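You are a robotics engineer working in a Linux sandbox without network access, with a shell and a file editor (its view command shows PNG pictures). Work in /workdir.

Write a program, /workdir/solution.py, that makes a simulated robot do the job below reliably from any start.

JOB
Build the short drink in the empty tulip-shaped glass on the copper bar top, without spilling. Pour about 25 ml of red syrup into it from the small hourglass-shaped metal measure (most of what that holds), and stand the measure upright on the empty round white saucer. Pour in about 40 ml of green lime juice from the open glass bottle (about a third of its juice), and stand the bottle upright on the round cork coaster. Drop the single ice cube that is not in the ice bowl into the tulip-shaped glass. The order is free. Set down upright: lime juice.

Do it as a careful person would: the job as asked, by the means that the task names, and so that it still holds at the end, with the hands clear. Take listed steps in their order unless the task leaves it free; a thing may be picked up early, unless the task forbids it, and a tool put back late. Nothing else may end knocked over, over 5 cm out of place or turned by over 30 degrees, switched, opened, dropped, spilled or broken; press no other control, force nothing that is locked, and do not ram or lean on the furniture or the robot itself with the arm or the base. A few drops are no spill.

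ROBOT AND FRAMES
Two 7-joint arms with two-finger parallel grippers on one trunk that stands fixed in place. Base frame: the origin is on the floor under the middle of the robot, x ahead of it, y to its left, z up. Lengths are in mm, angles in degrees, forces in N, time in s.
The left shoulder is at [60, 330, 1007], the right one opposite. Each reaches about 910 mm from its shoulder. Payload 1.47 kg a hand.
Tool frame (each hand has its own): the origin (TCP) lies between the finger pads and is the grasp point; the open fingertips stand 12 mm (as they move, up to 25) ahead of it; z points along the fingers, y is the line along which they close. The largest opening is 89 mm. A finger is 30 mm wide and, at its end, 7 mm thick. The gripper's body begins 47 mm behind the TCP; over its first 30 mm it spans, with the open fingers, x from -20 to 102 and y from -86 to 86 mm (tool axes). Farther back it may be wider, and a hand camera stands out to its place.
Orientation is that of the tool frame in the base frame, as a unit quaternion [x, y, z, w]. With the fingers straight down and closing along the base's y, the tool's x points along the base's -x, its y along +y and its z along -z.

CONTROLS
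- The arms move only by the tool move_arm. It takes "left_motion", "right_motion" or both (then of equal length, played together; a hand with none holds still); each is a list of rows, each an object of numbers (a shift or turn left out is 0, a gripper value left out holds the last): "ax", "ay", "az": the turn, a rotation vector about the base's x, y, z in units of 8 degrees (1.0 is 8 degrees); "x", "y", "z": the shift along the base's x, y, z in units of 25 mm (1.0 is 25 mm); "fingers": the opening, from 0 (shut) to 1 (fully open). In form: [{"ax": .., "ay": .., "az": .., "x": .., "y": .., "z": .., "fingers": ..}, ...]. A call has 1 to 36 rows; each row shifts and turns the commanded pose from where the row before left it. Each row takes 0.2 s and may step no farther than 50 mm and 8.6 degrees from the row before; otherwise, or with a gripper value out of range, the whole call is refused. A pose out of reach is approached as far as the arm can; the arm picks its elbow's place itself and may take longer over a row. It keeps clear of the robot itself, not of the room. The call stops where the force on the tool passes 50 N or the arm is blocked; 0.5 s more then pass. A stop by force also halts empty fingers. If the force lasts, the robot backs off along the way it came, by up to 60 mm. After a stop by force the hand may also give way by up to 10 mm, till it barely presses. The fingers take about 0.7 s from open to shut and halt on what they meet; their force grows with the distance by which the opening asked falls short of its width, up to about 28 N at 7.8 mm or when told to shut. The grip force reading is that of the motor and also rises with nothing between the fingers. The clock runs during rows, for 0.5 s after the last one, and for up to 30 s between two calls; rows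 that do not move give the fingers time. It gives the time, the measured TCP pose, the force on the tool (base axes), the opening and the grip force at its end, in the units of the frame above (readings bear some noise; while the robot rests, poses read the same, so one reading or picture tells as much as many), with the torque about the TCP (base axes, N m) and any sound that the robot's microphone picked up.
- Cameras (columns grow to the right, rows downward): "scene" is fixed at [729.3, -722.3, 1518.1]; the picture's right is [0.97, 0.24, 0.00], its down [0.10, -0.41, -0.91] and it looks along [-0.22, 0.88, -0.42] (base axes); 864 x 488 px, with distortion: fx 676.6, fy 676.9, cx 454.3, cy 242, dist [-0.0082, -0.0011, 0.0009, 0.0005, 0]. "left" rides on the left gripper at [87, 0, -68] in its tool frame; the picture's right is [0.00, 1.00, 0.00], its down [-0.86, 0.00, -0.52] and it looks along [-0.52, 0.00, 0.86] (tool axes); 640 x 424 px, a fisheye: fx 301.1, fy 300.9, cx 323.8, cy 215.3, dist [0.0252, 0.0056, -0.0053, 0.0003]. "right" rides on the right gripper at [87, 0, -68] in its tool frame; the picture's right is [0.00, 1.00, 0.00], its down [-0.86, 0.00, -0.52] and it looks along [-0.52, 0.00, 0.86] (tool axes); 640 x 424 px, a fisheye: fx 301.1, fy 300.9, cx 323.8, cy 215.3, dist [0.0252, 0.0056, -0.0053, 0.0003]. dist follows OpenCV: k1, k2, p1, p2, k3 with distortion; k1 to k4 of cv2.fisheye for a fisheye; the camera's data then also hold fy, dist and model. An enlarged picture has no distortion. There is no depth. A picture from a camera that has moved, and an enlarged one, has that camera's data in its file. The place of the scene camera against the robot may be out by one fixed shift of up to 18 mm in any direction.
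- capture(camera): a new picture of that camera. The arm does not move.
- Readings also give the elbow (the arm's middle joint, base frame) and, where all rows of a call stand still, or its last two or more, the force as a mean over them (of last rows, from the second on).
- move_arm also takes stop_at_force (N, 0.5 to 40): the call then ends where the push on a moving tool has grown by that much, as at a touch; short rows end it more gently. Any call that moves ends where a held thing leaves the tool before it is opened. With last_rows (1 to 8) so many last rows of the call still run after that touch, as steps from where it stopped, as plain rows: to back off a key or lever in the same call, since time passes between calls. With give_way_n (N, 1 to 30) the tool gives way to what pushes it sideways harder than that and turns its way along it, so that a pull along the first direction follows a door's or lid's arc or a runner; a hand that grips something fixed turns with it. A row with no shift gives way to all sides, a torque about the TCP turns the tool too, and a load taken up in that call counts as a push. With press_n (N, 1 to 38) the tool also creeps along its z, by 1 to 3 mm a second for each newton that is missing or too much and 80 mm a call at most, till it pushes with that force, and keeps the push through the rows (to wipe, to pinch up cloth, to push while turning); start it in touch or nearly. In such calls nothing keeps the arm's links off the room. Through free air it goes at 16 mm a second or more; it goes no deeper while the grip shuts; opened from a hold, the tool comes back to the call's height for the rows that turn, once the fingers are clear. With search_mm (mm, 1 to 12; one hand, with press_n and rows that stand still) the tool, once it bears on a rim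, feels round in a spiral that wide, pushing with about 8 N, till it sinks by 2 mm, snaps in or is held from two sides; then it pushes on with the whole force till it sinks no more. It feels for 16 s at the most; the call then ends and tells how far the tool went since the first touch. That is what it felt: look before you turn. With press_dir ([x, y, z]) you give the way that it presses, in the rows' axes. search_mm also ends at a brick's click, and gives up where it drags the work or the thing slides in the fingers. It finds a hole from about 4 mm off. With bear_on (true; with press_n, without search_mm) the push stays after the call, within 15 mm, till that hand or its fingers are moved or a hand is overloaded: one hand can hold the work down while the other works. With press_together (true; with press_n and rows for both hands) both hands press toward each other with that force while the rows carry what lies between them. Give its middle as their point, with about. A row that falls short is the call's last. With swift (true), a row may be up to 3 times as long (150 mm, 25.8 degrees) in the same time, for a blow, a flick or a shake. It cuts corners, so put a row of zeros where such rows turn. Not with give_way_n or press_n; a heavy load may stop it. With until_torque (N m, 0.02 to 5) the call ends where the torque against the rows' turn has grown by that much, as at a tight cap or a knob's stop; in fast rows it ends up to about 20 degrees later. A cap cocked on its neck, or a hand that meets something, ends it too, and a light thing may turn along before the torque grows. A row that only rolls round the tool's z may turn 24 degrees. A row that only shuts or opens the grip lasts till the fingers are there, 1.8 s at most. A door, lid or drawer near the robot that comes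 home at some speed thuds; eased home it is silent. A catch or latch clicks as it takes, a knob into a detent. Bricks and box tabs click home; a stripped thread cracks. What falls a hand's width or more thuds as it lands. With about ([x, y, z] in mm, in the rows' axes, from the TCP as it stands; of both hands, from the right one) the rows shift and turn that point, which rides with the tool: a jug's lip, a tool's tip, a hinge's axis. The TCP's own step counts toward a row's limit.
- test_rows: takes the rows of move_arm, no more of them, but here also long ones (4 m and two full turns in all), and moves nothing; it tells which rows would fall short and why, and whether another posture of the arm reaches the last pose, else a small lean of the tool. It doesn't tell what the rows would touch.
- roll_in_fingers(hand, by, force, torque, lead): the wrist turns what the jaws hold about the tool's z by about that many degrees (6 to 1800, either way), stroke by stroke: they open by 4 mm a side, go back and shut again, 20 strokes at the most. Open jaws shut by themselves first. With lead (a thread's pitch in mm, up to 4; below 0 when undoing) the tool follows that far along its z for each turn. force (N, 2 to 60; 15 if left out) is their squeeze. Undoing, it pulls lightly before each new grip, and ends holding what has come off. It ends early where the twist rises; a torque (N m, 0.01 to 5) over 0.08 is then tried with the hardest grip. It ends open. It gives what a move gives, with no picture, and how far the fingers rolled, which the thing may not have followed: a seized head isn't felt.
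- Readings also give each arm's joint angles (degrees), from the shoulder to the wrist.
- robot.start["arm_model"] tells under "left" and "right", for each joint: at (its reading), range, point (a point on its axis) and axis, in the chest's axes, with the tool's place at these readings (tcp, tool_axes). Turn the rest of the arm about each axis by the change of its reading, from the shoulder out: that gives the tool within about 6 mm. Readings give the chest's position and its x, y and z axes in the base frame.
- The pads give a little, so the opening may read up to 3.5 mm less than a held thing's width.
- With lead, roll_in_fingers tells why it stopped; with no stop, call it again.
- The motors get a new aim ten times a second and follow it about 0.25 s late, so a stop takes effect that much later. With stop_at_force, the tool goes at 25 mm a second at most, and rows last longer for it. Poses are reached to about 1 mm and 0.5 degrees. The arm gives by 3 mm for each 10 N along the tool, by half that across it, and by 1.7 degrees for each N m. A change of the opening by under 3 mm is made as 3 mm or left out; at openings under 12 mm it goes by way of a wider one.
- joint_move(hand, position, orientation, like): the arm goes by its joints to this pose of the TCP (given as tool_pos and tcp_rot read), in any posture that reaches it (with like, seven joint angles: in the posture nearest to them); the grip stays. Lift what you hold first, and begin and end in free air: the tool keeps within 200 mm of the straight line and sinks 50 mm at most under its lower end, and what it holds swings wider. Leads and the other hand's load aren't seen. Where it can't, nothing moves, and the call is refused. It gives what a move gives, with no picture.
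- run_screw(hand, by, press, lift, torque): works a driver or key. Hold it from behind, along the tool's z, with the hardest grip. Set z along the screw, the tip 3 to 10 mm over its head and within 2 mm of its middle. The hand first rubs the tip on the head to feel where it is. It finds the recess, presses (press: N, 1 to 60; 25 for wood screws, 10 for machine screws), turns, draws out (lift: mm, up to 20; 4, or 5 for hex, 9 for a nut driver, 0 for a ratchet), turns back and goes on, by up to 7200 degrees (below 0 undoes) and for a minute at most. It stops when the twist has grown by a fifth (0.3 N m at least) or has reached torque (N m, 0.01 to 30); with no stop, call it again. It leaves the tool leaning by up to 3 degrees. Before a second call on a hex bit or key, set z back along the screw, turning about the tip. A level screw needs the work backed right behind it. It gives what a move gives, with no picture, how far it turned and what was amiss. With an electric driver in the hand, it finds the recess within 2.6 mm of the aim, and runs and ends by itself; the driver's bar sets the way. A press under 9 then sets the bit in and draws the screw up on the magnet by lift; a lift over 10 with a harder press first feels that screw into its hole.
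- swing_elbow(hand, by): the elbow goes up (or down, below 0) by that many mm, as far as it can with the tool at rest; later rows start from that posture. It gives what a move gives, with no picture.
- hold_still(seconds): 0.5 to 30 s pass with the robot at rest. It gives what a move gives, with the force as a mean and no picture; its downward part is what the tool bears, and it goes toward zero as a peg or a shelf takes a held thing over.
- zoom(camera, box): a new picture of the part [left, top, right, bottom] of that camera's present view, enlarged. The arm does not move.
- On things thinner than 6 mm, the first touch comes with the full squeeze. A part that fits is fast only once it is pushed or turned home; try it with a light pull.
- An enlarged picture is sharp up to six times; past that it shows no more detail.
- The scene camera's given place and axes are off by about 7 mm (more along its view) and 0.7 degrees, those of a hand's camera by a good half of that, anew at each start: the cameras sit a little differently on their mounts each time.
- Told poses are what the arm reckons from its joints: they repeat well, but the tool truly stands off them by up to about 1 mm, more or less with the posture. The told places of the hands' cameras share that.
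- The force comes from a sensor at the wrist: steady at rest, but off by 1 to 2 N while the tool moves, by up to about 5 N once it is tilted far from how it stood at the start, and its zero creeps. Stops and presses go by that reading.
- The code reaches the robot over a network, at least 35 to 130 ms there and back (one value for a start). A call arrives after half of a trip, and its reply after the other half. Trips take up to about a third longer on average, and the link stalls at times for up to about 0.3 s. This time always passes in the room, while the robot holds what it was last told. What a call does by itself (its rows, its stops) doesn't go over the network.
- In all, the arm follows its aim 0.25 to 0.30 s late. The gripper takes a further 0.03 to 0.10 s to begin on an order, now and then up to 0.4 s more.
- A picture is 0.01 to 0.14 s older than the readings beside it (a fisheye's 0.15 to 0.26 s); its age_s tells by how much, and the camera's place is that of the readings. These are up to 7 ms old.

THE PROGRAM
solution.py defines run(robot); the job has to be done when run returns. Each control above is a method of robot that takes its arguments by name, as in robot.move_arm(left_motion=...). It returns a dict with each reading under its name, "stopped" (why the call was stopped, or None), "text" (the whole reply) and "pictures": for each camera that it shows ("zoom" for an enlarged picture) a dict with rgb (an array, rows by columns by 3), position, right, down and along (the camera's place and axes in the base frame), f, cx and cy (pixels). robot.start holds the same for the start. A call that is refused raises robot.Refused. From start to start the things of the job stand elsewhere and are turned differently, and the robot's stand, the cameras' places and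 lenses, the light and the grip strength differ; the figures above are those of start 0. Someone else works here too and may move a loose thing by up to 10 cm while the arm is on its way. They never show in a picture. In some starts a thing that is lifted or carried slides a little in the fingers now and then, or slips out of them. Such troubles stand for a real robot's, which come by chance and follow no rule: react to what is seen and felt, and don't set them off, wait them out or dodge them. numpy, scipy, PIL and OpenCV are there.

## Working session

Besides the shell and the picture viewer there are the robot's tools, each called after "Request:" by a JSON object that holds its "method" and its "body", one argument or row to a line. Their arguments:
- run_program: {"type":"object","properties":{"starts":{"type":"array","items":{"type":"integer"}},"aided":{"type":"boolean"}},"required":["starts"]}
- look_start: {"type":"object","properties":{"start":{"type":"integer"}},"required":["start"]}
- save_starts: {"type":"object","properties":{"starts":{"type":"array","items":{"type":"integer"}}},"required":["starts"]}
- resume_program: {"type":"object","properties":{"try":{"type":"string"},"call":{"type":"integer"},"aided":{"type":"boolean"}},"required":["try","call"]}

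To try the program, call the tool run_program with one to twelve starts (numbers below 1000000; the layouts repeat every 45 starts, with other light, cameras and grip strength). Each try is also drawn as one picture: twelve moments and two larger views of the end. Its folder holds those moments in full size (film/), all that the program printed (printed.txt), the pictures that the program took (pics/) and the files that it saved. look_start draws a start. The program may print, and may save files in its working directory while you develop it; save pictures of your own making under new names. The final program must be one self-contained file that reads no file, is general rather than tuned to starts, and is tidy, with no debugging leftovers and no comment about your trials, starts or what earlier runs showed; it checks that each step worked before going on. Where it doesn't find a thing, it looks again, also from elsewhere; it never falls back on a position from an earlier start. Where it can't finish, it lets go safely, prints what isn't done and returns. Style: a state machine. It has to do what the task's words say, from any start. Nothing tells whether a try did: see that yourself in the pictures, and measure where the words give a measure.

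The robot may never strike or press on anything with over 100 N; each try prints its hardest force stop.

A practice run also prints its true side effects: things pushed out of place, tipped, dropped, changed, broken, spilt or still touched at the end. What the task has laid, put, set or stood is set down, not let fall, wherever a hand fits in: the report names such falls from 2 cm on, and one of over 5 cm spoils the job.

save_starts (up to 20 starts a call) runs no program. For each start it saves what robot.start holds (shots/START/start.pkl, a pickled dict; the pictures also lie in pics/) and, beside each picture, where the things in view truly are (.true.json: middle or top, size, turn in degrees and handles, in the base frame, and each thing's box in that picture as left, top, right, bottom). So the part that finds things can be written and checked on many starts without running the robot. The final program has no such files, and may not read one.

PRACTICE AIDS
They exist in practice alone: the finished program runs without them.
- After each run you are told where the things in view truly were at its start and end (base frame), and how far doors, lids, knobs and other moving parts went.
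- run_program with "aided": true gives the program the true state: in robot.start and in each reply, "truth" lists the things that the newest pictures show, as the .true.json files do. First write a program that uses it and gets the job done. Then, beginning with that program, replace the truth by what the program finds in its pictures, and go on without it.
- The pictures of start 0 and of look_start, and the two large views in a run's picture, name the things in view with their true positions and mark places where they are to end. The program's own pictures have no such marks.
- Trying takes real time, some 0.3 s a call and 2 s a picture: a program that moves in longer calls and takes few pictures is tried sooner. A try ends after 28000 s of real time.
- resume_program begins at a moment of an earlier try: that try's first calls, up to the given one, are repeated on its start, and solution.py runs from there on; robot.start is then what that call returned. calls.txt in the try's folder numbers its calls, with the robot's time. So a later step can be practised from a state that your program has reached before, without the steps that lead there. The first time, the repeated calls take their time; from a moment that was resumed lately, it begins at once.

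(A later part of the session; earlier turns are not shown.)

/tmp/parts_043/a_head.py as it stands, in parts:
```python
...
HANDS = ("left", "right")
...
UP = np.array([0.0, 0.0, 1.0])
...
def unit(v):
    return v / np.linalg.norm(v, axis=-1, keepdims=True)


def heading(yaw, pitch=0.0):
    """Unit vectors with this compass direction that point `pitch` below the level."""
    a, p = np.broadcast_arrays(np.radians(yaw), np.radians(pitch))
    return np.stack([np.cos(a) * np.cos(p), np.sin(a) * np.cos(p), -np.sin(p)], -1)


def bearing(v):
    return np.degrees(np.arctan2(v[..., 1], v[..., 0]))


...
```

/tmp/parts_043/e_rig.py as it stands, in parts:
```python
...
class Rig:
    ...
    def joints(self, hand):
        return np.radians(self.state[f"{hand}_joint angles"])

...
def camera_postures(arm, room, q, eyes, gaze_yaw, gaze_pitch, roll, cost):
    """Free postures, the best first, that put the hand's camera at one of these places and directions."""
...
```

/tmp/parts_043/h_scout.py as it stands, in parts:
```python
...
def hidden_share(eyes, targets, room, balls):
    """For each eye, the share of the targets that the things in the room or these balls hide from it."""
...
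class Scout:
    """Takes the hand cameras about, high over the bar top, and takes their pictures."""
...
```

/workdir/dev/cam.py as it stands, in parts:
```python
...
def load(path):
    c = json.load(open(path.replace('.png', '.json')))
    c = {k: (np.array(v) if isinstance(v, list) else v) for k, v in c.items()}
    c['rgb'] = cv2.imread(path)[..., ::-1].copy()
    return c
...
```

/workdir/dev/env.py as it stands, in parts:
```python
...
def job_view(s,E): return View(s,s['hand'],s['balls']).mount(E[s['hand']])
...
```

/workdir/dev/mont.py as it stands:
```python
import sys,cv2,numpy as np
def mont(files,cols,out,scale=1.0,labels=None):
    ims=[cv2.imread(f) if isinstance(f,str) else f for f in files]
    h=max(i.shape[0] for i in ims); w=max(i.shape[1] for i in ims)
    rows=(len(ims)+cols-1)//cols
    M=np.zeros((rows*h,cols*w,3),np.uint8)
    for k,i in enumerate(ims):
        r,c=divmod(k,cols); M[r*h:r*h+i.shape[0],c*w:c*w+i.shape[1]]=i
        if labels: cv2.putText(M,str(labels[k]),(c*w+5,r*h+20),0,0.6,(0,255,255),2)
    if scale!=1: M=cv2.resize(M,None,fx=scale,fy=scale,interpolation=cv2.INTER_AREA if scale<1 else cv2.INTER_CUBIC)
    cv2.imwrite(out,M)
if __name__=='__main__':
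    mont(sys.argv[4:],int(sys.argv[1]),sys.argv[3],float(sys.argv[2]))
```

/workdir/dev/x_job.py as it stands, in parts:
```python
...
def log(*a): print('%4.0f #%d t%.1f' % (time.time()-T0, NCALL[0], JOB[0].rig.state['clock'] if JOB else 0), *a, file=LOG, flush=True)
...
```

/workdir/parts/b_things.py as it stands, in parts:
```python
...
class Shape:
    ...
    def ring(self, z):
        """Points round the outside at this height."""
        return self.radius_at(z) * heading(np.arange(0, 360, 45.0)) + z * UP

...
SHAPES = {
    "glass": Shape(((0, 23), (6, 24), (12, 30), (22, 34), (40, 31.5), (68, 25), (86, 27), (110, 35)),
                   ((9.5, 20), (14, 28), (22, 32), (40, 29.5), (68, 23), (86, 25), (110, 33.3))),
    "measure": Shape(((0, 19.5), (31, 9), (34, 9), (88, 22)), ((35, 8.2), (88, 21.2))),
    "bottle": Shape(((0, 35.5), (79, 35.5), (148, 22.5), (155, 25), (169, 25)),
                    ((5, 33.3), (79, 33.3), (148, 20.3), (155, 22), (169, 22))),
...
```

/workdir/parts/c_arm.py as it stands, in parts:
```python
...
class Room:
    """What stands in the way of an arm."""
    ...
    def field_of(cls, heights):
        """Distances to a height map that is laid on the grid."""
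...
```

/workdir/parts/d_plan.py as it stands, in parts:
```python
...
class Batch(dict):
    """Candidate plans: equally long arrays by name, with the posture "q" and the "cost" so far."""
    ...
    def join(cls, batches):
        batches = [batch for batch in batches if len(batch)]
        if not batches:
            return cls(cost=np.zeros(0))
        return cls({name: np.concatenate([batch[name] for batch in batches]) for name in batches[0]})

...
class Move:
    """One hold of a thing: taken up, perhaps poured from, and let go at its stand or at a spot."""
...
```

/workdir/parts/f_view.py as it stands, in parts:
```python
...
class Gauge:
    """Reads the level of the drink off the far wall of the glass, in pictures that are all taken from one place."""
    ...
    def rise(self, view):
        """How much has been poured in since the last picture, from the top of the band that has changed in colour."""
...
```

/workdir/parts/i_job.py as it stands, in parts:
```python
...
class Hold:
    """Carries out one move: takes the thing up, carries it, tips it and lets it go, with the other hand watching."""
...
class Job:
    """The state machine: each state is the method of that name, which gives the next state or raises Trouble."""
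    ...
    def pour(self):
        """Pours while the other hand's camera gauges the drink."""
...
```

```bash
cd /workdir && export OMP_NUM_THREADS=1 OPENBLAS_NUM_THREADS=1 && cat > dev/offjob.py <<'E'
exec(open('/workdir/dev/env.py').read())
class FakeRobot:
    class Refused(Exception): pass
_JOB=[]
def job_at(run,n):
    d='/workdir/runs/'+run; start=int(run.split('start')[1])
    if not _JOB:
        r=FakeRobot(); r.start=pickle.load(open('/workdir/shots/0/start.pkl','rb')); _JOB.append(Job(r))
    job=_JOB[0]; s=pickle.loads(pickle.load(open(d+'/snaps.pkl','rb'))[n])
    J=pickle.load(open(d+'/joints.pkl','rb')); j=[x for x in J if x[0]==n][0][3]
    for h in HANDS:
        q,p,R,o,f=j[h]; job.rig.state.update({h+'_tool_pos':p,h+'_tcp_rot':Rotation.from_matrix(R).as_quat(),h+'_joint angles':np.degrees(q),h+'_grip_width':o})
    vars(job).update(s['job']); job.scout.errors,job.scout.rests=s['errors'],s['rests']
    job.room=Room(Room.field_of(s['heights'].astype(np.float32)),*s['room'])
    job.moves=[Move(*m[:4],Batch(m[4])) for m in s['moves']]; job.hold=None
    if s['hold']:
        job.hold=Hold.__new__(Hold); vars(job.hold).update({k:Batch(v) if k in('plan','hint') and v else v for k,v in s['hold'].items()},rig=job.rig,scout=job.scout,room=job.room)
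    return job
def states(run,name):
    S=pickle.load(open('/workdir/runs/'+run+'/snaps.pkl','rb'))
    return [n for n,s in S.items() if pickle.loads(s)['state']==name]
E
cat > /tmp/wt.py <<'E'
exec(open('/workdir/dev/offjob.py').read())
class Stop(Exception): pass
def probe(self,hand,targets,room,balls,outlines):
    rig,count=self.rig,1200; res=[]
    g=job.room.things['glass']
    for heights,top in (((20.,38.),60),((20.,38.),45),((38.,60.),45),((45.,70.),45)):
        targets=g+np.concatenate([SHAPES['glass'].ring(h) for h in heights])
        yaw,pitch,away=(rig.rng.uniform(*span,count) for span in((-150,150),(24,top),(400,850)))
        eyes=targets.mean(0)-away[:,None]*heading(yaw,pitch)
        cost=away/150+np.maximum(pitch-35,0)/3+25*hidden_share(eyes,targets,room,balls)
        off=rig.rng.uniform(-1,1,(3,count))
        plans=camera_postures(rig.arms[hand],replace(self.sky,other=outlines+[0,0,0,25.]),rig.joints(hand),eyes,yaw+22*off[0],pitch+8+12*off[1],10*off[2],cost)
        if not len(plans): res.append('none'); continue
        e=plans['eye'][0]; d=e-g-30*UP
        wall=(g+np.array([20,26,32,38.])[:,None,None]*UP+31*heading(bearing(-d)+np.linspace(-60,60,7))).reshape(-1,3)
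        res.append('e%.0f d%.0f h%.2f wall %.2f rim %.2f'%(np.degrees(np.arcsin(unit(d)[2])),np.linalg.norm(d),hidden_share(e[None],targets,room,balls)[0],hidden_share(e[None],wall,room,balls)[0],hidden_share(e[None],g+SHAPES['glass'].ring(108.),room,balls)[0]))
    print(run,job.hold.name[0],' | '.join(res),flush=True); raise Stop
Scout.watch=probe
for run in sys.argv[1:]:
    for n in states(run,'pour'):
        job=job_at(run,n)
        try: job.pour()
        except Stop: pass
E
python3 /tmp/wt.py 046_start37 046_start43 044_start29 046_start38 046_start41 043_start21 043_start22
```

```text
046_start37 m e49 d576 h0.25 wall 0.00 rim 0.50 | e24 d635 h0.38 wall 0.29 rim 0.62 | e40 d771 h0.19 wall 0.04 rim 0.50 | e37 d647 h0.19 wall 0.32 rim 0.50
046_start37 b e46 d795 h0.00 wall 0.00 rim 0.50 | e44 d779 h0.25 wall 0.00 rim 0.50 | e43 d699 h0.12 wall 0.00 rim 0.50 | e39 d704 h0.12 wall 0.11 rim 0.50
046_start43 m e51 d490 h0.12 wall 0.00 rim 0.50 | e44 d636 h0.31 wall 0.00 rim 0.50 | e43 d614 h0.12 wall 0.00 rim 0.50 | e46 d548 h0.06 wall 0.00 rim 0.50
046_start43 b e56 d480 h0.06 wall 0.00 rim 0.38 | e44 d794 h0.25 wall 0.00 rim 0.50 | e46 d648 h0.06 wall 0.00 rim 0.50 | e42 d610 h0.06 wall 0.00 rim 0.38
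044_start29 m e48 d637 h0.00 wall 0.00 rim 0.50 | e24 d627 h0.06 wall 0.04 rim 0.62 | e42 d566 h0.00 wall 0.00 rim 0.50 | e35 d736 h0.12 wall 0.00 rim 0.50
044_start29 b e24 d567 h0.00 wall 0.00 rim 0.38 | e35 d737 h0.06 wall 0.00 rim 0.38 | e42 d646 h0.00 wall 0.00 rim 0.38 | e35 d654 h0.00 wall 0.00 rim 0.38
046_start38 m e41 d685 h0.19 wall 0.32 rim 0.75 | e36 d743 h0.25 wall 0.36 rim 0.75 | e40 d618 h0.44 wall 0.43 rim 0.88 | e31 d773 h0.50 wall 0.46 rim 0.75
046_start38 b e40 d687 h0.00 wall 0.00 rim 0.38 | e38 d665 h0.00 wall 0.00 rim 0.38 | e39 d768 h0.00 wall 0.00 rim 0.38 | e34 d711 h0.00 wall 0.00 rim 0.38
046_start41 m e32 d712 h0.00 wall 0.00 rim 0.50 | e41 d675 h0.00 wall 0.00 rim 0.50 | e37 d704 h0.00 wall 0.00 rim 0.50 | e35 d740 h0.00 wall 0.00 rim 0.50
046_start41 b e33 d827 h0.00 wall 0.00 rim 0.38 | e28 d741 h0.00 wall 0.00 rim 0.38 | e39 d671 h0.00 wall 0.00 rim 0.38 | e37 d737 h0.00 wall 0.00 rim 0.38
043_start21 m e41 d635 h0.25 wall 0.39 rim 0.88 | e37 d691 h0.12 wall 0.25 rim 0.75 | e40 d601 h0.19 wall 0.04 rim 0.62 | e44 d586 h0.38 wall 0.36 rim 0.75
043_start21 b e38 d664 h0.00 wall 0.00 rim 0.50 | e33 d779 h0.00 wall 0.00 rim 0.50 | e37 d725 h0.00 wall 0.00 rim 0.50 | e37 d708 h0.00 wall 0.00 rim 0.50
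043_start22 m e41 d626 h0.25 wall 0.43 rim 0.88 | e40 d762 h0.25 wall 0.39 rim 0.75 | e35 d710 h0.31 wall 0.14 rim 0.75 | e34 d737 h0.38 wall 0.32 rim 0.75
043_start22 b e48 d554 h0.00 wall 0.00 rim 0.50 | e33 d822 h0.00 wall 0.00 rim 0.50 | e35 d700 h0.00 wall 0.00 rim 0.38 | e36 d744 h0.00 wall 0.00 rim 0.50
```

```bash
cd /workdir && export OMP_NUM_THREADS=1 OPENBLAS_NUM_THREADS=1 && cat > /tmp/gt2.py <<'E'
exec(open('/workdir/dev/env.py').read())
import re
D=pickle.load(open('/tmp/gauge.pkl','rb')); lv={}
confirm=lambda *a,**k:None
for k,d in enumerate(D):
    if int(d['run'][:3])<43: continue
    V=[job_view(s,d['E']) for s in d['shots']]
    g=Gauge(V[0],d['foot'],0.0 if d['name']=='measure' else lv.get(d['run'],20.5)); l0=g.level
    if d['name']=='bottle':
        dep=g.first@g.DEPTH; i=np.searchsorted(g.HEIGHTS,l0+1.2); step=dep[i-25]-dep[i+25]
    r=np.cumsum([g.rise(v) for v in V[1:]]); lv[d['run']]=g.level
    if d['name']=='bottle':
        dues=[40.]+[float(x) for x in re.findall(r'due (-?[\d.]+)',open('/workdir/runs/%s/log.txt'%d['run']).read())][-len(r):]
        t=83+np.cumsum(np.clip(np.array(dues[:-1])/15,.5,1.4)); f=np.argmax(r>3)
        print(d['run'],' '.join('%.1f:%.0f'%p for p in zip(t,r)).ljust(52),'ml/deg',((r-r[f])[f+1:]/(t-t[f])[f+1:]).round(0),'step',np.percentile(step,[10,50]).round(2).tolist())
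E
python3 /tmp/gt2.py
```

```text
043_start14 84.4:0 85.8:0 87.2:18 88.6:34 89.1:45                ml/deg [12. 14.] step [1.21, 1.35]
043_start19 84.4:0 85.8:5 87.2:21 88.5:38                        ml/deg [12. 12.] step [1.24, 1.48]
043_start20 84.4:0 85.8:7 87.2:20 88.6:38                        ml/deg [ 9. 11.] step [0.85, 1.05]
043_start21 84.4:0 85.8:9 87.2:18 88.6:36 89.1:43                ml/deg [ 7. 10. 10.] step [1.16, 1.36]
043_start22 84.4:0 85.8:0 87.2:21 88.5:35 89.0:42                ml/deg [11. 12.] step [1.23, 1.47]
043_start24 84.4:0 85.8:0 87.2:20 88.6:35 89.1:43                ml/deg [11. 12.] step [1.16, 1.35]
044_start26 84.4:0 85.8:12 87.2:26 88.2:36 88.7:43               ml/deg [10. 10. 11.] step [1.16, 1.26]
044_start27 84.4:0 85.8:20 87.2:30 88.0:44                       ml/deg [ 7. 11.] step [0.59, 1.13]
044_start29 84.4:0 85.8:0 87.2:19 88.6:35 89.2:44 89.7:51        ml/deg [11. 13. 13.] step [0.6, 0.85]
044_start35 84.4:0 85.8:6 87.2:23 88.4:38                        ml/deg [12. 12.] step [1.0, 1.15]
045_start28 84.4:0 85.8:6 87.2:23 88.5:36 89.0:42                ml/deg [12. 11. 12.] step [1.14, 1.36]
045_start30 84.4:0 85.8:5 87.2:23 88.3:33 88.8:40                ml/deg [13. 11. 11.] step [0.62, 1.54]
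045_start31 84.4:0 85.8:10 87.2:22 88.4:37 88.9:40               ml/deg [ 9. 10. 10.] step [1.17, 1.28]
045_start33 84.4:0 85.8:7 87.2:23 88.4:33 88.9:39                ml/deg [11. 10. 10.] step [1.09, 1.26]
045_start34 84.4:0 85.8:4 87.2:25 88.2:37                        ml/deg [15. 14.] step [0.6, 1.51]
046_start32 84.4:0 85.8:0 87.2:23 88.4:34 88.9:38                ml/deg [9. 9.] step [1.01, 1.13]
046_start36 84.4:0 85.8:14 87.2:22 88.4:36 88.9:43               ml/deg [6. 8. 9.] step [1.42, 1.6]
046_start37 84.4:0 85.8:4 87.2:23 88.6:23 90.0:57 91.4:73        ml/deg [13.  7. 13. 12.] step [0.1, 0.86]
046_start38 84.4:0 85.8:6 87.2:20 88.6:36 89.1:40                ml/deg [10. 11. 10.] step [1.21, 1.37]
046_start39 84.4:0 85.8:4 87.2:25 88.2:31 88.7:43                ml/deg [15. 12. 13.] step [1.16, 1.48]
046_start40 84.4:0 85.8:0 87.2:26 88.2:32 88.8:40                ml/deg [6. 9.] step [1.03, 1.14]
046_start41 84.4:0 85.8:0 87.2:17 88.6:33 89.1:44                ml/deg [12. 14.] step [0.81, 1.2]
046_start42 84.4:0 85.8:5 87.2:20 88.6:30 89.3:43                ml/deg [10.  9. 11.] step [0.91, 1.15]
046_start43 84.4:0 85.8:11 87.2:27 88.0:35 88.5:42               ml/deg [11. 11. 11.] step [-0.74, 0.13]
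046_start44 84.4:0 85.8:7 87.2:22 88.4:29 89.2:46                ml/deg [11.  8. 11.] step [1.31, 1.58]
```

```bash
cd /workdir && grep -h -o "top changed.*" runs/04*/log.txt | tr '\n' ';'; echo; grep -n -B3 -A28 "TROUBLE" runs/046_start44/log.txt | cut -c1-210 | head -70; cat /tmp/dp.py
```

```text
top changed 0.98, pale before 0.00 after 0.01;top changed 0.60, pale before 0.03 after 0.45;top changed 0.97, pale before 0.05 after 0.46;top changed 0.60, pale before 0.00 after 0.41;top changed 0.60, pale before 0.00 after 0.47;top changed 0.52, pale before 0.01 after 0.47;top changed 0.64, pale before 0.00 after 0.50;top changed 0.46, pale before 0.21 after 0.42;top changed 0.68, pale before 0.08 after 0.50;top changed 0.42, pale before 0.00 after 0.11;top changed 0.71, pale before 0.36 after 0.48;top changed 0.99, pale before 0.62 after 0.50;top changed 0.60, pale before 0.01 after 0.47;top changed 0.63, pale before 0.06 after 0.56;top changed 0.61, pale before 0.02 after 0.47;top changed 0.89, pale before 0.00 after 0.41;top changed 0.54, pale before 0.00 after 0.39;top changed 0.59, pale before 0.02 after 0.46;top changed 1.00, pale before 0.08 after 0.31;top changed 1.00, pale before 0.03 after 0.45;top changed 0.52, pale before 0.00 after 0.45;top changed 0.66, pale before 0.00 after 0.42;top changed 1.00, pale before 0.02 after 0.41;top changed 1.00, pale before 0.04 after 0.47;top changed 1.00, pale before 0.01 after 0.46;
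15- 564 #109 t166.3 POUR measure left width 42.8
16- 603 #113 t174.3    watch right away 671 elev 38 from -92 hidden 0.00
17- 611 #114 t174.3    confirm glass match 0.26 off [ -0.1 -11.2] err [ -0.3 -11.5]
18: 611 #114 t174.3   TROUBLE the glass is not seen where it was
19- 611 #114 t174.3 RECOVER measure left width 42.8
20- 745 #123 t200.2    lowered [ 0.2  0.  -0.2]
21- 772 #129 t210.5 SURVEY
22-1031 #214 t307.1    find coaster [841.5  49.8 940. ] err [ 0.5 -0.2]
23-1033 #214 t307.1    find saucer [834.6 357.2 940. ] err [0.6 0.2]
24-1034 #214 t307.1    find glass [519.7 116.7 940. ] err [-0.3 -0.3]
25-1035 #214 t307.1    find measure [514.6 223.4 940. ] err [-0.4 -0.6]
26-1036 #214 t307.1    find bottle [417.5 221.1 940. ] err [0.5 0.1]
27-1038 #214 t307.1    find cube [515.3 -89.  940. ] err [ 0.3 -0. ]
28-1078 #214 t307.1 PLAN
29-1096 #214 t307.1    plan mLP>S w43 p45 c16.4 | bLP>S w71 p18 c6.1 | cL>S w26 p58 c4.0
30-1096 #214 t307.1 TAKE
31-1169 #219 t344.3    confirm measure match 0.35 off [-0.4  1.4] err [-0.9  0.8]
32-1196 #222 t352.3    in hand bring tilt 0 middle off [-0.3  0.5 -0.4] w 41.6 F 27
33-1196 #222 t352.3 BRING measure left width 41.6
34-1294 #225 t367.7    in hand pour tilt 0 middle off [-0.5  0.4  0.6] w 41.6 F 27
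35-1294 #225 t367.7 POUR measure left width 41.6
36-1340 #230 t376.4    watch right away 659 elev 38 from -93 hidden 0.00
37-1344 #231 t376.4    confirm glass match 0.27 off [-1.6 -6.9] err [-1.8 -7.2]
38-1419 #237 t385.3    level 0.0 -> 20.1, rise 24.9 ml, due 0.1
39-1439 #240 t391.4    in hand deliver tilt 0 middle off [-0.3 -0.5  0.4] w 41.6 F 27
40-1439 #240 t391.4 DELIVER measure left width 41.6
41-1492 #244 t415.3    in hand stand tilt 0 middle off [-0.7 -0.6  0.5] w 41.6 F 27
42-1492 #244 t415.3 STAND measure left width 41.6
43-1513 #248 t423.3    watch right away 716 elev 36 from -150 hidden 0.12
44-1516 #249 t423.3    confirm saucer match 0.55 off [-2.3 -1. ] err [-1.8 -0.9]
45-1550 #253 t434.2    lowered [-0.5  0.2  0.7]
46-1569 #257 t439.6    confirm measure match 0.46 off [-0.1  1. ] err [0.5 0.1]
exec(open('/workdir/dev/env.py').read())
ims=[];labs=[]
for run in sys.argv[1:]:
    S,E,T,ST=job_shots(run)
    for s in [s for s in S if s['state']=='drop'][-2:]:
        ims.append(cv2.resize(s['rgb'][...,::-1],(300,300))); labs.append(run[-2:]+' %d'%s['call'])
mont(ims,6,'view/a.png',labels=labs)
```

```bash
cd /workdir && grep -n -B2 -A2 "refused\|step " runs/046_start44/log.txt | cut -c1-250 | head -40; grep -c "refused" runs/04[3-6]*/log.txt | tr '\n' ' '
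```

```text
51-1634 #271 t469.2    in hand pour tilt 0 middle off [-0.2  0.1  0.2] w 70.9 F 28
52-1634 #271 t469.2 POUR bottle left width 70.9
53:1647 #273 t474.0    refused joint_move was refused: it found no way there; nothing moved
54:1647 #273 t474.0    step right to [ 54.7 -21.5 -91.2  91.3  66.6 116.3 -91.4] got [ 38.7 -24.5 -68.2  88.2  33.7  87.9 -37.8] off inf
55:1649 #273 t474.0    refused joint_move was refused: it found no way there; nothing moved
56:1649 #273 t474.0    step right to [ 54.7 -21.5 -91.2  91.3  66.6 116.3 -91.4] got [ 38.7 -24.5 -68.2  88.2  33.7  87.9 -37.8] off inf
57:1651 #273 t474.0    refused joint_move was refused: it found no way there; nothing moved
58:1651 #273 t474.0    step right to [ 54.7 -21.5 -91.2  91.3  66.6 116.3 -91.4] got [ 38.7 -24.5 -68.2  88.2  33.7  87.9 -37.8] off inf
59:1653 #273 t474.0    refused joint_move was refused: it found no way there; nothing moved
60:1653 #273 t474.0    step right to [ 54.7 -21.5 -91.2  91.3  66.6 116.3 -91.4] got [ 38.7 -24.5 -68.2  88.2  33.7  87.9 -37.8] off inf
61:1656 #273 t474.0    refused joint_move was refused: it found no way there; nothing moved
62:1656 #273 t474.0    step right to [ 54.7 -21.5 -91.2  91.3  66.6 116.3 -91.4] got [ 38.7 -24.5 -68.2  88.2  33.7  87.9 -37.8] off inf
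63:1657 #273 t474.0    refused joint_move was refused: it found no way there; nothing moved
64:1657 #273 t474.0    step right to [ 54.7 -21.5 -91.2  91.3  66.6 116.3 -91.4] got [ 38.7 -24.5 -68.2  88.2  33.7  87.9 -37.8] off inf
65-1669 #276 t481.9    watch right away 797 elev 35 from -103 hidden 0.00
66-1673 #277 t481.9    confirm glass match 0.29 off [-2.  -9.5] err [-2.3 -9.8]
--
75-2127 #307 t546.8    in hand stand tilt 0 middle off [-3.  -0.6 -1.5] w 68.4 F 28
76-2127 #307 t546.8 STAND bottle left width 68.4
77:2130 #308 t549.1    refused joint_move was refused: it found no way there; nothing moved
78:2130 #308 t549.1    step right to [-31.9  24.8   9.7  61.6  76.1 102.6 -88.7] got [ 13.1 -12.7 -29.5  84.3  -3.1  62.3 -11.3] off inf
79:2131 #308 t549.1    refused joint_move was refused: it found no way there; nothing moved
80:2131 #308 t549.1    step right to [-31.9  24.8   9.7  61.6  76.1 102.6 -88.7] got [ 13.1 -12.7 -29.5  84.3  -3.1  62.3 -11.3] off inf
81:2132 #308 t549.1    refused joint_move was refused: it found no way there; nothing moved
82:2132 #308 t549.1    step right to [-31.9  24.8   9.7  61.6  76.1 102.6 -88.7] got [ 13.1 -12.7 -29.5  84.3  -3.1  62.3 -11.3] off inf
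83:2134 #308 t549.1    refused joint_move was refused: it found no way there; nothing moved
84:2134 #308 t549.1    step right to [-31.9  24.8   9.7  61.6  76.1 102.6 -88.7] got [ 13.1 -12.7 -29.5  84.3  -3.1  62.3 -11.3] off inf
85:2135 #308 t549.1    refused joint_move was refused: it found no way there; nothing moved
86:2135 #308 t549.1    step right to [-31.9  24.8   9.7  61.6  76.1 102.6 -88.7] got [ 13.1 -12.7 -29.5  84.3  -3.1  62.3 -11.3] off inf
87:2136 #308 t549.1    refused joint_move was refused: it found no way there; nothing moved
88:2136 #308 t549.1    step right to [-31.9  24.8   9.7  61.6  76.1 102.6 -88.7] got [ 13.1 -12.7 -29.5  84.3  -3.1  62.3 -11.3] off inf
89-2144 #312 t557.6    watch right away 822 elev 43 from -128 hidden 0.50
90-2146 #313 t557.6    confirm coaster match 0.55 off [-6.5 -6.3] err [-6.  -6.5]
runs/043_start14/log.txt:0 runs/043_start19/log.txt:0 runs/043_start20/log.txt:0 runs/043_start21/log.txt:0 runs/043_start22/log.txt:0 runs/043_start24/log.txt:0 runs/044_start26/log.txt:0 runs/044_start27/log.txt:0 runs/044_start28/log.txt:0 runs/044_start29/log.txt:0 runs/044_start32/log.txt:0 runs/044_start35/log.txt:0 runs/045_start28/log.txt:0 runs/045_start30/log.txt:0 runs/045_start31/log.txt:0 runs/045_start32/log.txt:0 runs/045_start33/log.txt:0 runs/045_start34/log.txt:0 runs/046_start32/log.txt:1 runs/046_start36/log.txt:0 runs/046_start37/log.txt:0 runs/046_start38/log.txt:0 runs/046_start39/log.txt:0 runs/046_start40/log.txt:0 runs/046_start41/log.txt:0 runs/046_start42/log.txt:0 runs/046_start43/log.txt:0 runs/046_start44/log.txt:12 
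```

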